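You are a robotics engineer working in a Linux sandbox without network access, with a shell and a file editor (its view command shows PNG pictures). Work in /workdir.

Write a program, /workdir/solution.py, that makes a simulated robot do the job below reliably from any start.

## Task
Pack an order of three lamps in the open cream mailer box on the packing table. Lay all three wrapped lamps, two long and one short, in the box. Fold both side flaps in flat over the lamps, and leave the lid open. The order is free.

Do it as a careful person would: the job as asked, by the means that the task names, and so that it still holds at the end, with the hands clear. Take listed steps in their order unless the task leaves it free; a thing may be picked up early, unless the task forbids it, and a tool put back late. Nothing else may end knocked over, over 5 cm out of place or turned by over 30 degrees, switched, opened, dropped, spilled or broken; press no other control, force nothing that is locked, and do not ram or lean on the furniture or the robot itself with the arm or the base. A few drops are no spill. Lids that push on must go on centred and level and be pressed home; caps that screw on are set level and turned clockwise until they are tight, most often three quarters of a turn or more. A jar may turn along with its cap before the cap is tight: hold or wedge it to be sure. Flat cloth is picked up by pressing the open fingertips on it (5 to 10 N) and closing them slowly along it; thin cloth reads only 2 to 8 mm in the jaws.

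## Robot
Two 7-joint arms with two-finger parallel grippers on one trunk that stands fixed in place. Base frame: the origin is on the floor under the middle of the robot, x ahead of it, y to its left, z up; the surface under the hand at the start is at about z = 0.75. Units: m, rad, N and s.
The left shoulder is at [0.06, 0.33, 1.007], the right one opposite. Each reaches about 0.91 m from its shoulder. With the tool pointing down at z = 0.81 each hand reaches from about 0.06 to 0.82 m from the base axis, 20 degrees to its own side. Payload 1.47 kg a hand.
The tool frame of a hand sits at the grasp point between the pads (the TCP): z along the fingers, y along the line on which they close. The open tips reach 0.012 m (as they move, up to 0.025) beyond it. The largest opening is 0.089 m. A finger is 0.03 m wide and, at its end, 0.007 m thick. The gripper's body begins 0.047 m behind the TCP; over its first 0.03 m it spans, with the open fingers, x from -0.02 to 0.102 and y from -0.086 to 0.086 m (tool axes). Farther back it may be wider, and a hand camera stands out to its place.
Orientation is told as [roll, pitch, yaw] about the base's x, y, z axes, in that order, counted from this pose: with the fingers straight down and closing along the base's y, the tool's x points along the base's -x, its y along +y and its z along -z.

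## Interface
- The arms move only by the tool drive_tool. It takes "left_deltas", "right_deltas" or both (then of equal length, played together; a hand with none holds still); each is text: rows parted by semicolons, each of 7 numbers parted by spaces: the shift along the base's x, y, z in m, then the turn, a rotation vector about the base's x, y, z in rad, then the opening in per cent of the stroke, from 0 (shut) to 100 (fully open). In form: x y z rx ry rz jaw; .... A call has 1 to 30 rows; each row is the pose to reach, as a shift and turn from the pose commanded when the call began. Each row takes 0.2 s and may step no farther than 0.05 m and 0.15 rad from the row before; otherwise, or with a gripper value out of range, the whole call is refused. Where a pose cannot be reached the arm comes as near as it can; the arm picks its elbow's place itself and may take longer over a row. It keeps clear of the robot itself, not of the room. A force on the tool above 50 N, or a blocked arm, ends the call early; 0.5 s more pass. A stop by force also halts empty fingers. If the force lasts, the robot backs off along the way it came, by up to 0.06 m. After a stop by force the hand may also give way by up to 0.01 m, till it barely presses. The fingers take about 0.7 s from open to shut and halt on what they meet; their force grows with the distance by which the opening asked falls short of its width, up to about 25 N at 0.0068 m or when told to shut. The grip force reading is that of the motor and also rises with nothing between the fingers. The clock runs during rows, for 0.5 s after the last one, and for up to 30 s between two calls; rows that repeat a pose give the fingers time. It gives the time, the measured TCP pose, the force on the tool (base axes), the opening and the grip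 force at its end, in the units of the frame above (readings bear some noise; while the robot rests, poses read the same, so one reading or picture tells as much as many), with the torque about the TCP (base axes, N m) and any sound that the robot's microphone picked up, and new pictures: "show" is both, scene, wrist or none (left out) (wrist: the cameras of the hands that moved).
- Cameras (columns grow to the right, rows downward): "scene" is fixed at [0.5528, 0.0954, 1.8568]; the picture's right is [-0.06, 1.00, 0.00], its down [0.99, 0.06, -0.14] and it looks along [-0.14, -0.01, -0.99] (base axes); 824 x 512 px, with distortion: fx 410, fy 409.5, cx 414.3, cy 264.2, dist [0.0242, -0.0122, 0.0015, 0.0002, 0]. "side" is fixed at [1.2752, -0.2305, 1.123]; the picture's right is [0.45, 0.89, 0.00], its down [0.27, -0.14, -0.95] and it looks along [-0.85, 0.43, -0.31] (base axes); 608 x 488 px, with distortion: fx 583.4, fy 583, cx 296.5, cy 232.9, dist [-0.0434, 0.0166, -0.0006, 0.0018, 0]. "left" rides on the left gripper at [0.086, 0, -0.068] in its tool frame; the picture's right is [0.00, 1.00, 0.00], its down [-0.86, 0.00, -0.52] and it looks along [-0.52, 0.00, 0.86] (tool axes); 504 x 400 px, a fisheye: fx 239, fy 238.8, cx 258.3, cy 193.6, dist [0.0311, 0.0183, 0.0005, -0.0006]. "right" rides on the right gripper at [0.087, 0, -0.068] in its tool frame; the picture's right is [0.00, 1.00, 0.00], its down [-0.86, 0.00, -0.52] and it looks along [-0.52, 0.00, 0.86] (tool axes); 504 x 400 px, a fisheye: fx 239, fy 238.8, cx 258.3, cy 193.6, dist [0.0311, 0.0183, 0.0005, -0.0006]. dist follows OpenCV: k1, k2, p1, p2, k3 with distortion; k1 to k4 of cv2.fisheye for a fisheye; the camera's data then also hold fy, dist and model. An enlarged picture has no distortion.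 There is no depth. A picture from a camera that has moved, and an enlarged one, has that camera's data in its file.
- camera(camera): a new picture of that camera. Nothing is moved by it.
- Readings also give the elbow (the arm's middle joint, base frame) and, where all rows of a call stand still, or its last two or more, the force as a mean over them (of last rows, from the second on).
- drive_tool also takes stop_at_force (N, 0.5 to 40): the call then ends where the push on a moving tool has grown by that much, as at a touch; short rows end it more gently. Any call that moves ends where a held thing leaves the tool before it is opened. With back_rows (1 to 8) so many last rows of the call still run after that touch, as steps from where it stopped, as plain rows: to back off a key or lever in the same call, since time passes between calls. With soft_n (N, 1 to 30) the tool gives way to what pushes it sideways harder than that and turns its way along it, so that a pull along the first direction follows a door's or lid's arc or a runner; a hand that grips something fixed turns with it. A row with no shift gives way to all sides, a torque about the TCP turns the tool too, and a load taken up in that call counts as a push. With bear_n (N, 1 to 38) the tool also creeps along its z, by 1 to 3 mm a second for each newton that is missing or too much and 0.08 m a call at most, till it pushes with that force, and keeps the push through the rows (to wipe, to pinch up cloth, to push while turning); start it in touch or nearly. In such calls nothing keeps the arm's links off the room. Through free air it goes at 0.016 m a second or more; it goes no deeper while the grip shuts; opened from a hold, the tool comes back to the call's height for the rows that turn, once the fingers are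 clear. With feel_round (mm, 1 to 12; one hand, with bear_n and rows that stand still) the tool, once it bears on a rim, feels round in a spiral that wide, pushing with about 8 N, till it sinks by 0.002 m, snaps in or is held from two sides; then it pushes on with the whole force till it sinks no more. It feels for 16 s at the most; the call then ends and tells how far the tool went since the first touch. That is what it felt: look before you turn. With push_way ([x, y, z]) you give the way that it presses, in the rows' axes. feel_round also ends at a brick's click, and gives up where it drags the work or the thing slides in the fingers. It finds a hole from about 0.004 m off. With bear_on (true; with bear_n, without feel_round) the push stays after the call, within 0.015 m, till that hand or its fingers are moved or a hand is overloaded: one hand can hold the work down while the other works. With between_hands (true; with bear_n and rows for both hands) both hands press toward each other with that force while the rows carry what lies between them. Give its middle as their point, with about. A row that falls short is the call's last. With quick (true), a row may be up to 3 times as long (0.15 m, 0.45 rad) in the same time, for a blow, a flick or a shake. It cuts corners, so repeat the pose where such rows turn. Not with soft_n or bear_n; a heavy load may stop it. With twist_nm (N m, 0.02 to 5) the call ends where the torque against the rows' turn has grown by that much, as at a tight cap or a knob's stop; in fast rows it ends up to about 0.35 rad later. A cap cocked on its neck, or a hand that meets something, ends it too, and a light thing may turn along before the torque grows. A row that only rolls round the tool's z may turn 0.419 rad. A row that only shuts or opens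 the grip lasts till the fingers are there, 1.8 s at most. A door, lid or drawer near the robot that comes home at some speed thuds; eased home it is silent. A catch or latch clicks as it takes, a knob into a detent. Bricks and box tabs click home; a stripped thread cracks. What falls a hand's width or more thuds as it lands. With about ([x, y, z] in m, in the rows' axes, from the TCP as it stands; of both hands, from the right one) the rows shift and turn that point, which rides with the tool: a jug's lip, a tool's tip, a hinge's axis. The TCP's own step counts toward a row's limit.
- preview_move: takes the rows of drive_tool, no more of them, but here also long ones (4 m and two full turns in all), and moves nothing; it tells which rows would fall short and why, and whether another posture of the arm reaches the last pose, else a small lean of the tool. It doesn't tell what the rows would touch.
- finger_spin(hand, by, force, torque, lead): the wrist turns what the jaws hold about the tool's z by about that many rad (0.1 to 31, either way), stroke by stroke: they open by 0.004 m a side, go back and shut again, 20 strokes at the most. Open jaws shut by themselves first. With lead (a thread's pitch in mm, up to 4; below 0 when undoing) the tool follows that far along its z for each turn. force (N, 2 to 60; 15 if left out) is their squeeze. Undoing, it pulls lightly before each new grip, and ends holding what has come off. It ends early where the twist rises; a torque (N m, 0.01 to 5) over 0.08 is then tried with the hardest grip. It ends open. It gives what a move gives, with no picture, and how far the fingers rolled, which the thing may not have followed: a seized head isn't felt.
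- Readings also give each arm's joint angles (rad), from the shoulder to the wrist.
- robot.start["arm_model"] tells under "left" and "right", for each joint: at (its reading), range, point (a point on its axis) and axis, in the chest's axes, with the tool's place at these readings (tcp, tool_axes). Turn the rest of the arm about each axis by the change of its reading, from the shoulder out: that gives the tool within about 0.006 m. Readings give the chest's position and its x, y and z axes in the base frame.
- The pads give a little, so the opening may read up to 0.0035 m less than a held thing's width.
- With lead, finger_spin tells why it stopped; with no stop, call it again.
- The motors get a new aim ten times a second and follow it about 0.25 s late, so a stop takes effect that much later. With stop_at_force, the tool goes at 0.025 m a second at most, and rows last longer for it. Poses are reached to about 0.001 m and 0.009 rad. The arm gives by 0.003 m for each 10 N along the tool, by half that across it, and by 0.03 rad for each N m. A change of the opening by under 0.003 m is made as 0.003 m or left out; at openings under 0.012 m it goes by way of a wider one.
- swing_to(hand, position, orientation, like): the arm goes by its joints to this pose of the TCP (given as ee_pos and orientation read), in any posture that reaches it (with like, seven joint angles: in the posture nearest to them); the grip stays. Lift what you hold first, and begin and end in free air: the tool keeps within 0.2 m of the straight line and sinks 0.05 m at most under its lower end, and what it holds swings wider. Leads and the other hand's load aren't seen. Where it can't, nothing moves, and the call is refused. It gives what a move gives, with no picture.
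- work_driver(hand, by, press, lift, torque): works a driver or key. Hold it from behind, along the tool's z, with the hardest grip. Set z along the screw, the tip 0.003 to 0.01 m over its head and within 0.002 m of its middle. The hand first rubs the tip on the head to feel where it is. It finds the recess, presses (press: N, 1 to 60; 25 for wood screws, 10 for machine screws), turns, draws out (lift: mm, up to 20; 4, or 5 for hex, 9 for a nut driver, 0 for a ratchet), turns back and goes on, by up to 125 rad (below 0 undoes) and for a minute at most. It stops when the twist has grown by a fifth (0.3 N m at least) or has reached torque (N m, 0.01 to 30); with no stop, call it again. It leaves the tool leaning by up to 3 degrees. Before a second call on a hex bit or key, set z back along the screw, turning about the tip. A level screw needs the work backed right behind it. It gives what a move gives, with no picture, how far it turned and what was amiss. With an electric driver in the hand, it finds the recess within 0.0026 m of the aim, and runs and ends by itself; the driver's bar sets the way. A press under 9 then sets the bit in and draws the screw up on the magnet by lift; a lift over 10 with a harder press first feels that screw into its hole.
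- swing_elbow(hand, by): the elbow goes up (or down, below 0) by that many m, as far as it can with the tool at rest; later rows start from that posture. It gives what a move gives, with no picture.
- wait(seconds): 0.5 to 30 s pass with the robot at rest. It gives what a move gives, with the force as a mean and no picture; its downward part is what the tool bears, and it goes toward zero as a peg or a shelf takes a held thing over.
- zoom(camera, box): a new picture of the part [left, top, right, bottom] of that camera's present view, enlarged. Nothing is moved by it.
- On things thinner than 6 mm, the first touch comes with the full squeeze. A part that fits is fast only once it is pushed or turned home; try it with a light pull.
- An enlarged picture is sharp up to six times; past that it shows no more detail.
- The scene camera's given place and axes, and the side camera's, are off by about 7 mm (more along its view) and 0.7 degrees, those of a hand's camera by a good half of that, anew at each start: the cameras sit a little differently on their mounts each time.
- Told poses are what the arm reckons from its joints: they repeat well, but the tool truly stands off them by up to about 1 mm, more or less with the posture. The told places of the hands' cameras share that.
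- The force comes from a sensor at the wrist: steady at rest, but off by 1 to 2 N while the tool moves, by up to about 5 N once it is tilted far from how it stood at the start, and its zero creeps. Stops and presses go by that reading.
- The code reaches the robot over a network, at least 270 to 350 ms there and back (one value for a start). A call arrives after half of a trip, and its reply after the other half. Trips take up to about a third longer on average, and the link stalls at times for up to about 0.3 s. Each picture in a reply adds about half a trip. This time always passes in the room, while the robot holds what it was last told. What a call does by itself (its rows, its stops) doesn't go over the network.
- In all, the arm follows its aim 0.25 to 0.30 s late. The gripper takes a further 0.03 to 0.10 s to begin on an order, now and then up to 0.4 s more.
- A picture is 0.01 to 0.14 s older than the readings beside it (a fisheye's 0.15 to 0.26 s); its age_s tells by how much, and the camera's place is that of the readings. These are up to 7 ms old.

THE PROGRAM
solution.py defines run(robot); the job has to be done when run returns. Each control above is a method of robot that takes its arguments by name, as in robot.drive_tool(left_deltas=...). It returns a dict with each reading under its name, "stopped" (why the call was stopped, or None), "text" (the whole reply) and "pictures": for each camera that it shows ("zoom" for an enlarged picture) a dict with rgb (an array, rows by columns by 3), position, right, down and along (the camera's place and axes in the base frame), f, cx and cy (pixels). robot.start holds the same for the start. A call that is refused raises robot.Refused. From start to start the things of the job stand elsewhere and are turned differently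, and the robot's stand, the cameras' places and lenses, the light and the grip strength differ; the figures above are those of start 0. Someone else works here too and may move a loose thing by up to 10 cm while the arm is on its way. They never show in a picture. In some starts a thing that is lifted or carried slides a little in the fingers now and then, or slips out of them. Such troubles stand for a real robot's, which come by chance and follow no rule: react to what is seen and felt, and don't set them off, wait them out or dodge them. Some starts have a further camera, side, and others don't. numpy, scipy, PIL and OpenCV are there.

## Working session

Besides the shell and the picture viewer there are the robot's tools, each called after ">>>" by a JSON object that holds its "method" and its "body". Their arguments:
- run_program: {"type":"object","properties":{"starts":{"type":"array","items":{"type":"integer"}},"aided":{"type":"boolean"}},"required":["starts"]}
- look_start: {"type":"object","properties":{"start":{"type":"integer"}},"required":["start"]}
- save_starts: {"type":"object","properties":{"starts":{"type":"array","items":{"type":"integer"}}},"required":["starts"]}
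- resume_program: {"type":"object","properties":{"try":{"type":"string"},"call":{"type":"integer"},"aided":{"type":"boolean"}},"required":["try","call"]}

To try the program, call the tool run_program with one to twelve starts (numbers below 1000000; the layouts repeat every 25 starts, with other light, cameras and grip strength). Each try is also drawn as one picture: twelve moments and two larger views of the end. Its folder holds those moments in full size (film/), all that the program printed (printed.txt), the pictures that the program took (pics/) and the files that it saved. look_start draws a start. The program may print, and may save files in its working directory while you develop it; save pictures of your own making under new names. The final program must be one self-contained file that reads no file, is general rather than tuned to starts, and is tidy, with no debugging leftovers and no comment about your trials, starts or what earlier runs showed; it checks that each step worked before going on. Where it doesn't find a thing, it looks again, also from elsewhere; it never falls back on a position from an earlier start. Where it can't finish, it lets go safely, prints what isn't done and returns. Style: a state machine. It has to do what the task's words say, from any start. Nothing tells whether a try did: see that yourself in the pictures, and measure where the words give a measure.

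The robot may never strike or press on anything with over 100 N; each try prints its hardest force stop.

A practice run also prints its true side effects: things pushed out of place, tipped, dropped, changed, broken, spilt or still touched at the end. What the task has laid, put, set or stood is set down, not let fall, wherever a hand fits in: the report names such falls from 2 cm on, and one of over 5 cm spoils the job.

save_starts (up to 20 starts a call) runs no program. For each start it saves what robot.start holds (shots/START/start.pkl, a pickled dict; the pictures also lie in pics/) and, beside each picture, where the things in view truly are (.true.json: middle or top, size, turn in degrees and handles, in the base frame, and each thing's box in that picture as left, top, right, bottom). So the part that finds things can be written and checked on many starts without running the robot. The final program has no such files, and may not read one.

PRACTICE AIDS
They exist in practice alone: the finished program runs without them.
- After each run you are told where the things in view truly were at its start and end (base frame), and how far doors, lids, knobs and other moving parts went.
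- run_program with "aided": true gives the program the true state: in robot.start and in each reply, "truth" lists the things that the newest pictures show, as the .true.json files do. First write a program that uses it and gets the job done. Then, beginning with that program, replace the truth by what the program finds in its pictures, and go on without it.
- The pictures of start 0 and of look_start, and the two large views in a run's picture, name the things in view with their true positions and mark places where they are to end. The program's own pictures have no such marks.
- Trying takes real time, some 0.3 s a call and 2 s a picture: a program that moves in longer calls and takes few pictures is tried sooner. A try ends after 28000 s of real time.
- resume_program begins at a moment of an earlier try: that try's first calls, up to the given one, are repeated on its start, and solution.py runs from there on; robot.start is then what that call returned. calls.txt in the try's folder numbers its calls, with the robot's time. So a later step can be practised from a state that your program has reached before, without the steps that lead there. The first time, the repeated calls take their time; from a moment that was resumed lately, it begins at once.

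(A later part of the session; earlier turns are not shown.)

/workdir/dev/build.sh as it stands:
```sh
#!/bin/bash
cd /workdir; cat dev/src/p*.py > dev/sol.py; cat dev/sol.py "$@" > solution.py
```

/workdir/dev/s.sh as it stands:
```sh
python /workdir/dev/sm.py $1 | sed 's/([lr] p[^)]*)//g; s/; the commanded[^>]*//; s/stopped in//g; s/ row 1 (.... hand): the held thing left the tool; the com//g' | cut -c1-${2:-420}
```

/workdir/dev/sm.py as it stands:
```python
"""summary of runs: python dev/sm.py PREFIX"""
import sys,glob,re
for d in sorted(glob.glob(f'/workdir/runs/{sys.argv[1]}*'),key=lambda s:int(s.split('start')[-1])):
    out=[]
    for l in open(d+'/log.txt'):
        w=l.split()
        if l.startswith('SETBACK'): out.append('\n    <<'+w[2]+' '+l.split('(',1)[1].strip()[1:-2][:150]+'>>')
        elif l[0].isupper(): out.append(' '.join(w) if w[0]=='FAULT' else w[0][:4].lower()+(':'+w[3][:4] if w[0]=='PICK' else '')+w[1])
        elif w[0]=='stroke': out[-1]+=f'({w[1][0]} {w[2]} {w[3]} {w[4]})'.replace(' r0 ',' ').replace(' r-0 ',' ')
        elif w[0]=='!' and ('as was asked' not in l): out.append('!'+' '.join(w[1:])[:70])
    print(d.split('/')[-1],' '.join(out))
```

>>> {"method": "run_program", "body": {"starts": [43,44,45,46,47,48], "aided": true}}

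```text
start 43: the program ran to its end; ended at 717 s after 284 calls; force stops 0; side effects: lamp was dropped, not set down; long wrapped lamp was let fall 22 cm into its place; picture: runs/021_start43/film.png
truly, at the start (base frame, m): long wrapped lamp middle [0.449, 0.081, 0.771], turned -13.0 degrees; mailer box top [0.697, -0.032, 0.753], turned 24.0 degrees; long wrapped lamp middle [0.312, -0.399, 0.771], turned 128.0 degrees; short wrapped lamp middle [0.425, 0.292, 0.771], turned 53.0 degrees; mailer box right flap middle [0.799, 0.016, 0.843], turned to 110.0 degrees (shut 0.0, open 180.0); mailer box left flap middle [0.593, -0.076, 0.843], turned to 110.0 degrees (shut 0.0, open 180.0); mailer box tuck flap middle [0.585, 0.217, 0.824], turned to 68.0 degrees (shut 90.0, open 0.0); mailer box lid middle [0.624, 0.132, 0.81], turned to 180.9 degrees (shut 0.0, open 180.0); blue bin middle [0.649, -0.332, 0.815], turned -96.0 degrees; large bubble wrap sheet middle [0.661, -0.334, 0.774], its own corners [[0.535, -0.223, 0.793], [0.506, -0.414, 0.786], [0.799, -0.444, 0.789], [0.809, -0.252, 0.789]], 89% lying open; small bubble wrap sheet middle [0.649, -0.333, 0.755], its own corners [[0.512, -0.235, 0.755], [0.497, -0.406, 0.755], [0.786, -0.432, 0.755], [0.801, -0.261, 0.755]], 100% lying open; small bubble wrap sheet middle [0.657, -0.332, 0.76], its own corners [[0.522, -0.231, 0.76], [0.504, -0.402, 0.76], [0.792, -0.433, 0.76], [0.81, -0.262, 0.76]], 100% lying open; mailer box middle [0.697, -0.032, 0.78], turned 24.0 degrees; small bubble wrap sheet middle [0.667, -0.334, 0.765], its own corners [[0.531, -0.235, 0.765], [0.515, -0.406, 0.765], [0.803, -0.434, 0.764], [0.82, -0.262, 0.765]], 100% lying open
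truly, at the end (base frame, m): long wrapped lamp middle [0.449, 0.081, 0.771], turned -13.0 degrees; mailer box top [0.697, -0.032, 0.753], turned 24.0 degrees; long wrapped lamp middle [0.494, -0.129, 0.771], turned 98.0 degrees; short wrapped lamp middle [0.425, 0.292, 0.771], turned 53.0 degrees; mailer box right flap middle [0.799, 0.016, 0.843], turned to 110.0 degrees (shut 0.0, open 180.0); mailer box left flap middle [0.581, -0.081, 0.835], turned to 135.2 degrees (shut 0.0, open 180.0); white weighing tray middle [0.545, 0.558, 0.762], turned -90.0 degrees; sticker sheet middle [0.55, 0.655, 0.75], turned -86.0 degrees
truly, parts that move: mailer box right flap turns from 0 (shut) to 180 (open) degrees: 110 at the start, 110 to 110 on the way, 110 at the end; mailer box left flap turns from 0 (shut) to 180 (open) degrees: 110 at the start, 110 to 135.2 on the way, 135.2 at the end; mailer box tuck flap turns from 90 (shut) to 0 (open) degrees: 68 at the start, 68 to 68 on the way, 68 at the end; mailer box lid turns from 0 (shut) to 180 (open) degrees: 180.9 at the start, 180.9 to 180.9 on the way, 180.9 at the end; parcel scale tare button slides from 0 (shut) to 2 (open) mm: -0 at the start, -0 to -0 on the way, -0 at the end
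lay: the right hand is empty
The thick long lamp has slipped out of the right hand.
slide: there is no safe way to do this
slide: there is no safe way to do this
slide: there is no safe way to do this
slide: there is no safe way to do this
slide: there is no safe way to do this
slide: there is no safe way to do this
slide: there is no safe way to do this
slide: there is no safe way to do this
slide: there is no safe way to do this
slide: there is no safe way to do this
slide: there is no safe way to do this
slide: there is no safe way to do this
slide: there is no safe way to do this
Not done: the thick long lamp is not in the box; the thin long lamp is not in the box; the short lamp is not in the box; the side flaps are not both folded in.

start 44: the program ran to its end; ended at 1035 s after 434 calls; force stops 0; side effects: box lid was changed; box tuck was changed; picture: runs/021_start44/film.png
truly, at the start (base frame, m): long wrapped lamp middle [0.394, -0.057, 0.771], turned 97.0 degrees; mailer box top [0.796, 0.095, 0.753], turned 128.0 degrees; long wrapped lamp middle [0.358, -0.147, 0.771], turned 103.0 degrees; short wrapped lamp middle [0.425, 0.037, 0.771], turned 113.0 degrees; mailer box right flap middle [0.725, 0.182, 0.843], turned to 110.0 degrees (shut 0.0, open 180.0); mailer box left flap middle [0.863, 0.004, 0.843], turned to 110.0 degrees (shut 0.0, open 180.0); mailer box tuck flap middle [0.58, -0.074, 0.824], turned to 68.0 degrees (shut 90.0, open 0.0); mailer box lid middle [0.654, -0.016, 0.81], turned to 180.9 degrees (shut 0.0, open 180.0)
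truly, at the end (base frame, m): long wrapped lamp middle [0.751, 0.047, 0.771], turned 150.0 degrees; mailer box top [0.797, 0.094, 0.753], turned 128.0 degrees; long wrapped lamp middle [0.846, 0.124, 0.774], turned 34.0 degrees; short wrapped lamp middle [0.788, 0.099, 0.774], turned -145.0 degrees; mailer box right flap middle [0.711, 0.2, 0.799], turned to 195.0 degrees (shut 0.0, open 180.0); mailer box left flap middle [0.864, 0.004, 0.843], turned to 110.1 degrees (shut 0.0, open 180.0); white weighing tray middle [0.545, 0.508, 0.762], turned -90.0 degrees; sticker sheet middle [0.55, 0.605, 0.75], turned -86.0 degrees
truly, parts that move: mailer box right flap turns from 0 (shut) to 180 (open) degrees: 110 at the start, 110 to 195 on the way, 195 at the end; mailer box left flap turns from 0 (shut) to 180 (open) degrees: 110 at the start, 110 to 110.1 on the way, 110.1 at the end; mailer box tuck flap turns from 90 (shut) to 0 (open) degrees: 68 at the start, 59.6 to 68 on the way, 59.6 at the end; mailer box lid turns from 0 (shut) to 180 (open) degrees: 180.9 at the start, 180.9 to 195 on the way, 195 at the end; parcel scale tare button slides from 0 (shut) to 2 (open) mm: -0 at the start, -0 to -0 on the way, -0 at the end
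lay: the left hand is empty
The thin long lamp has slipped out of the left hand.
lay: the left hand is empty
The thin long lamp has slipped out of the left hand.
fold: the left hand felt nothing under it
fold: the box is not as it was
survey: the short lamp is not to be seen
survey: the short lamp is not to be seen
fold: the left hand met something on its way
survey: the short lamp is not to be seen
survey: the short lamp is not to be seen
survey: the short lamp is not to be seen
survey: the short lamp is not to be seen
survey: the short lamp is not to be seen
survey: the short lamp is not to be seen
survey: the short lamp is not to be seen
Not done: the short lamp is not in the box; the side flaps are not both folded in.

start 45: the program ran to its end; ended at 472 s after 219 calls; force stops 0; side effects: none; picture: runs/021_start45/film.png
truly, at the start (base frame, m): long wrapped lamp middle [0.371, 0.224, 0.771], turned 114.0 degrees; mailer box top [0.704, 0.132, 0.753], turned 106.0 degrees; long wrapped lamp middle [0.411, -0.311, 0.771], turned 177.0 degrees; short wrapped lamp middle [0.603, 0.375, 0.771], turned -136.0 degrees; mailer box right flap middle [0.671, 0.24, 0.843], turned to 110.0 degrees (shut 0.0, open 180.0); mailer box left flap middle [0.732, 0.023, 0.843], turned to 110.0 degrees (shut 0.0, open 180.0); mailer box tuck flap middle [0.441, 0.057, 0.824], turned to 68.0 degrees (shut 90.0, open 0.0); mailer box lid middle [0.531, 0.083, 0.81], turned to 180.9 degrees (shut 0.0, open 180.0); mailer box middle [0.704, 0.132, 0.78], turned 106.0 degrees
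truly, at the end (base frame, m): long wrapped lamp middle [0.638, 0.112, 0.774], turned 14.0 degrees; mailer box top [0.704, 0.132, 0.753], turned 106.0 degrees; long wrapped lamp middle [0.764, 0.145, 0.774], turned -167.0 degrees; short wrapped lamp middle [0.699, 0.127, 0.773], turned 150.0 degrees; mailer box right flap middle [0.685, 0.192, 0.808], turned to -0.0 degrees (shut 0.0, open 180.0); mailer box left flap middle [0.719, 0.071, 0.808], turned to -0.0 degrees (shut 0.0, open 180.0)
truly, parts that move: mailer box right flap turns from 0 (shut) to 180 (open) degrees: 110 at the start, -0 to 120.7 on the way, -0 at the end; mailer box left flap turns from 0 (shut) to 180 (open) degrees: 110 at the start, -0 to 110.1 on the way, -0 at the end; mailer box tuck flap turns from 90 (shut) to 0 (open) degrees: 68 at the start, 67.9 to 68 on the way, 67.9 at the end; mailer box lid turns from 0 (shut) to 180 (open) degrees: 180.9 at the start, 180.9 to 182 on the way, 182 at the end
lay: the left hand is empty
The short lamp has slipped out of the left hand.
fold: the box is not as it was
All three lamps lie in the box, both side flaps are folded in, and the lid is open.

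start 46: the program ran to its end; ended at 452 s after 211 calls; force stops 0; side effects: lamp was dropped, not set down; long wrapped lamp was let fall 11 cm into its place; picture: runs/021_start46/film.png
truly, at the start (base frame, m): long wrapped lamp middle [0.399, 0.066, 0.771], turned -141.0 degrees; mailer box top [0.751, 0.136, 0.753], turned -92.0 degrees; long wrapped lamp middle [0.397, -0.254, 0.771], turned -68.0 degrees; short wrapped lamp middle [0.43, 0.307, 0.771], turned 53.0 degrees; mailer box right flap middle [0.749, 0.023, 0.843], turned to 110.0 degrees (shut 0.0, open 180.0); mailer box left flap middle [0.758, 0.248, 0.843], turned to 110.0 degrees (shut 0.0, open 180.0)
truly, at the end (base frame, m): long wrapped lamp middle [0.815, 0.127, 0.774], turned 172.0 degrees; mailer box top [0.751, 0.136, 0.753], turned -92.0 degrees; long wrapped lamp middle [0.689, 0.143, 0.774], turned -1.0 degrees; short wrapped lamp middle [0.76, 0.147, 0.773], turned -48.0 degrees; mailer box right flap middle [0.751, 0.073, 0.808], turned to -0.0 degrees (shut 0.0, open 180.0); mailer box left flap middle [0.756, 0.199, 0.808], turned to -0.0 degrees (shut 0.0, open 180.0)
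truly, parts that move: mailer box right flap turns from 0 (shut) to 180 (open) degrees: 110 at the start, -0 to 110 on the way, -0 at the end; mailer box left flap turns from 0 (shut) to 180 (open) degrees: 110 at the start, -0 to 110.1 on the way, -0 at the end; mailer box lid turns from 0 (shut) to 180 (open) degrees: 180.9 at the start, 180.9 to 181.8 on the way, 181.8 at the end; mailer box tuck flap turns from 90 (shut) to 0 (open) degrees: 68 at the start, 67.9 to 68 on the way, 67.9 at the end
lay: the left hand is empty
The thick long lamp has slipped out of the left hand.
lay: the left hand is empty
The short lamp has slipped out of the left hand.
All three lamps lie in the box, both side flaps are folded in, and the lid is open.

start 47: the program ran to its end; ended at 551 s after 259 calls; force stops 0; side effects: lamp was dropped, not set down; short wrapped lamp was let fall 11 cm into its place; picture: runs/021_start47/film.png
truly, at the start (base frame, m): long wrapped lamp middle [0.37, 0.054, 0.771], turned -145.0 degrees; mailer box top [0.704, -0.004, 0.753], turned 21.0 degrees; long wrapped lamp middle [0.361, -0.19, 0.771], turned -144.0 degrees; short wrapped lamp middle [0.487, 0.148, 0.771], turned 175.0 degrees; mailer box right flap middle [0.808, 0.038, 0.843], turned to 110.0 degrees (shut 0.0, open 180.0); mailer box left flap middle [0.598, -0.042, 0.843], turned to 110.0 degrees (shut 0.0, open 180.0); mailer box tuck flap middle [0.606, 0.251, 0.824], turned to 68.0 degrees (shut 90.0, open 0.0); mailer box lid middle [0.64, 0.164, 0.81], turned to 180.9 degrees (shut 0.0, open 180.0)
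truly, at the end (base frame, m): long wrapped lamp middle [0.682, 0.066, 0.771], turned 116.0 degrees; mailer box top [0.702, 0.001, 0.753], turned 21.0 degrees; long wrapped lamp middle [0.732, -0.054, 0.774], turned -67.0 degrees; short wrapped lamp middle [0.688, -0.007, 0.774], turned -23.0 degrees; mailer box right flap middle [0.76, 0.026, 0.808], turned to -0.0 degrees (shut 0.0, open 180.0); mailer box left flap middle [0.643, -0.019, 0.808], turned to -0.0 degrees (shut 0.0, open 180.0); green pass sticker middle [0.6, 0.601, 0.751], turned -90.0 degrees
truly, parts that move: mailer box right flap turns from 0 (shut) to 180 (open) degrees: 110 at the start, -0 to 110.2 on the way, -0 at the end; mailer box left flap turns from 0 (shut) to 180 (open) degrees: 110 at the start, -0 to 129 on the way, -0 at the end; mailer box tuck flap turns from 90 (shut) to 0 (open) degrees: 68 at the start, 67.9 to 68 on the way, 67.9 at the end; mailer box lid turns from 0 (shut) to 180 (open) degrees: 180.9 at the start, 180.9 to 185.8 on the way, 185.8 at the end
slide: the box is not as it was
lay: the left hand is empty
The thin long lamp has slipped out of the left hand.
lay: the left hand is empty
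The short lamp has slipped out of the left hand.
All three lamps lie in the box, both side flaps are folded in, and the lid is open.

start 48: the program ran to its end; ended at 1735 s after 847 calls; force stops 0; side effects: lamp was dropped, not set down; long wrapped lamp was let fall 25 cm into its place; picture: runs/021_start48/film.png
truly, at the start (base frame, m): long wrapped lamp middle [0.279, 0.15, 0.771], turned 176.0 degrees; mailer box top [0.752, 0.12, 0.753], turned -101.0 degrees; long wrapped lamp middle [0.39, -0.302, 0.771], turned 59.0 degrees; short wrapped lamp middle [0.525, 0.391, 0.771], turned 69.0 degrees; mailer box right flap middle [0.733, 0.009, 0.843], turned to 110.0 degrees (shut 0.0, open 180.0); mailer box left flap middle [0.776, 0.23, 0.843], turned to 110.0 degrees (shut 0.0, open 180.0); white weighing tray middle [0.595, 0.608, 0.762], turned -90.0 degrees; blue bin middle [0.699, -0.282, 0.815], turned -96.0 degrees; large bubble wrap sheet middle [0.711, -0.284, 0.774], its own corners [[0.585, -0.173, 0.793], [0.556, -0.364, 0.786], [0.849, -0.394, 0.789], [0.859, -0.202, 0.789]], 89% lying open; small bubble wrap sheet middle [0.699, -0.283, 0.755], its own corners [[0.562, -0.185, 0.755], [0.547, -0.356, 0.755], [0.836, -0.382, 0.755], [0.851, -0.211, 0.755]], 100% lying open; small bubble wrap sheet middle [0.707, -0.282, 0.76], its own corners [[0.572, -0.181, 0.76], [0.554, -0.352, 0.76], [0.842, -0.383, 0.76], [0.86, -0.212, 0.76]], 100% lying open; small bubble wrap sheet middle [0.717, -0.284, 0.765], its own corners [[0.581, -0.185, 0.765], [0.565, -0.356, 0.765], [0.853, -0.384, 0.764], [0.87, -0.212, 0.765]], 100% lying open; green pass sticker middle [0.55, 0.701, 0.751], turned -90.0 degrees; green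 pass sticker middle [0.6, 0.705, 0.751], turned -80.0 degrees; sticker sheet middle [0.6, 0.705, 0.75], turned -86.0 degrees; mailer box middle [0.752, 0.12, 0.78], turned -101.0 degrees
truly, at the end (base frame, m): long wrapped lamp middle [0.451, 0.0, 0.771], turned -92.0 degrees; mailer box top [0.738, 0.135, 0.753], turned -101.0 degrees; long wrapped lamp middle [0.767, 0.097, 0.776], turned -68.0 degrees; short wrapped lamp middle [0.525, 0.391, 0.771], turned 69.0 degrees; mailer box right flap middle [0.719, 0.024, 0.843], turned to 110.1 degrees (shut 0.0, open 180.0); mailer box left flap middle [0.762, 0.245, 0.843], turned to 110.1 degrees (shut 0.0, open 180.0); white weighing tray middle [0.595, 0.608, 0.762], turned -90.0 degrees; green pass sticker middle [0.55, 0.701, 0.751], turned -90.0 degrees
truly, parts that move: mailer box right flap turns from 0 (shut) to 180 (open) degrees: 110 at the start, 110 to 110.1 on the way, 110.1 at the end; mailer box left flap turns from 0 (shut) to 180 (open) degrees: 110 at the start, 110 to 110.1 on the way, 110.1 at the end; mailer box lid turns from 0 (shut) to 180 (open) degrees: 180.9 at the start, 180.9 to 182.9 on the way, 182.9 at the end; mailer box tuck flap turns from 90 (shut) to 0 (open) degrees: 68 at the start, 68 to 68 on the way, 68 at the end
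lay: the box is not as it was
survey: the short lamp is not to be seen
lay: the left hand is empty
The thick long lamp has slipped out of the left hand.
pick: from close by, there is no safe way to do this
Not done: the thick long lamp is not in the box; the thin long lamp is not in the box; the short lamp is not in the box; the side flaps are not both folded in.
```

```bash
cd /workdir; for r in 44 46 47 48; do bash dev/s.sh 021_start$r 260 | head -7; done; for r in 43 44 45 46 47 48; do grep surveyed runs/021_start$r/log.txt | sed -n '2,3p' | sed 's/fix.*//; s/  */ /g; s/surveyed B([^)]*)//; s/box\[[^]]*\]//' ; done;  grep surveyed runs/021_start48/log.txt | tail -1 | cut -c1-200
```

```text
021_start44 surv2 pick:thic20 lay35 nudg45 pick:thin55 lay69 FAULT drop 70 [ 96.1 256.9 250.3] !71 None thud [0.1, -0.5, -0.4] FAULT box 73 [ 41.7 -25.1 3.1] 
    <<74 the left hand is empty>> surv77 pick:thin95 stag109 pick:thin119 lay132 FAULT drop 133 [ 69.7 78. 249.9] 
    <<137 the left hand is empty>> surv141 pick:thin159 lay173 nudg183 pick:shor191 lay206 fold216 
    <<225 the left hand felt nothing under it>> surv226 fold244 
    <<246 the box is not as it was>> surv246 
    <<264 the short lamp is not to be seen>> surv264 
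    <<282 the short lamp is not to be seen>> surv282 fold300 
021_start46 surv2 pick:thic20 lay35 FAULT drop 37 [-15.1 -56.4 150.3] 
    <<40 the left hand is empty>> surv47 pick:thin65 lay79 nudg89 nudg97 pick:shor105 lay119 FAULT drop 120 [ -91.2 -186.1 250. ] !121 None thud [0.0, 0.1, -0.4] 
    <<124 the left hand is empty>> surv128 pick:shor146 lay160 fold170 fold181 surv192 done211
021_start47 surv2 slid20 FAULT box 23 [-11.4 -31.5 5. ] 
    <<24 the box is not as it was>> surv25 slid43 pick:thic55 lay70 nudg80 pick:thin90 lay104 FAULT drop 105 [-121.8 91.1 250. ] 
    <<109 the left hand is empty>> surv112 pick:thin130 lay143 nudg153 pick:shor161 lay176 FAULT drop 178 [-46.7 46.3 150. ] 
    <<181 the left hand is empty>> surv186 fold204 slid216 fold228 surv240 done259
021_start48 surv2 slid20 pick:thic33 lay50 FAULT box 53 [42.4 77.5 -7. ] 
    <<54 the box is not as it was>> surv56 
    <<74 the short lamp is not to be seen>> surv74 lay92 FAULT drop 93 [ 23.7 -85.2 280.8] !94 None thud [-0.1, 0.5, 0.3] 
    <<97 the left hand is empty>> surv104 pick:thic122 
    <<124 from close by, there is no safe way to do this>> nudg124 pick:thin134 stag149 pick:thin159 stag171 pick:thin179 stag192 pick:thin200 stag212 pick:thin220 stag232 pick:thin240 !248  row 1 (left hand): the held thing left the tool; the co stag252 pick:
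  f[111.4 136.8 181.1] |  true 110.0,135.2 thin [ 1 -1 0 0] thick[1 2 0 0] short[ 0 -1 0 1] 
  f[111.7 136.7 181.6] |  true 110.0,135.2 thin [ 1 -1 0 0] thick[1 2 0 0] short[ 0 -1 0 1] 
  f[110.8 110.3 196.4] thick[ -8 -61 24 -4] |  true 110.0,110.0 thin [ -1 -2 -1 -40]t105 thick[-3 -1 0 0] short[1 1 0 1] 
  f[125.2 110.8 196.1] thick[ -9 -62 24 -4] thin [34 39 47 31] |  true 189.9,110.1 thin [-2 -3 -2 73]t84 thick[-2 -2 0 0] short[1 0 0 0] 
  f[121.7 111.1 182.3] thick[ -5 -63 24 -3] thin [-3 69 24 -1] |  true 120.7,110.1 thin [-2 0 0 0] thick[-2 -1 0 0] short[ 2 1 1 46]t88 
  f[ 1.7 110.6 182.8] thick[ -4 -63 24 -3] short[-2 3 24 0] thin [-4 69 24 -1] |  true -0.0,110.1 thin [-4 0 0 1] thick[-2 -1 0 0] short[ 0 3 1 45]t88 
  f[111.1 110.3 181.7] thick[ -5 -54 24 3] |  true 110.0,110.0 thin [1 0 0 1] thick[1 0 0 0] short[ 1 -1 0 1] 
  f[110.5 111. 181.3] thick[ -5 -63 24 1] thin [ 7 65 24 -6] |  true 110.0,110.0 thin [ 0 -1 0 0] thick[1 1 0 0] short[ 2 2 1 46]t88 
  f[112. 110.7 180.8] |  true 110.0,110.0 thin [1 1 0 0] thick[ 0 2 0 -1] short[0 0 0 1] 
  f[112.8 127.5 185.2] thick[ 8 -65 24 2] |  true 110.1,126.7 thin [ -2 -3 3 -37]t94 thick[ 0 -3 0 -1] short[1 0 0 0] 
  f[110.3 110.3 182. ] held[ 1.2 0. 11. -7.9] |  true 110.1,110.0 thin [ 2 -1 0 1] thick[6 0 3 7]t45 short[0 0 0 1] 
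  f[110.1 109.7 183.3] thick[ 17 -11 24 -22] |  true 110.1,110.0 thin [ 2 -1 0 1] thick[ -2 2 -3 -70]t88 short[0 1 0 2] 
   surveyed B(0.733,0.139,258.4) f[110.1 109.7 183.3] thick[ 17 -11  24 -22] | box[ 0.5 -0.2 -0.1] true 110.1,110.0 thin [ 2 -1  0  1] thick[ -2   2  -3 -70]t88 short[0 1 0 2] fix [array([ 69.7, -27.9
```

```bash
cd /workdir; bash dev/build.sh dev/dbg.py
```

```text
(no output)
```

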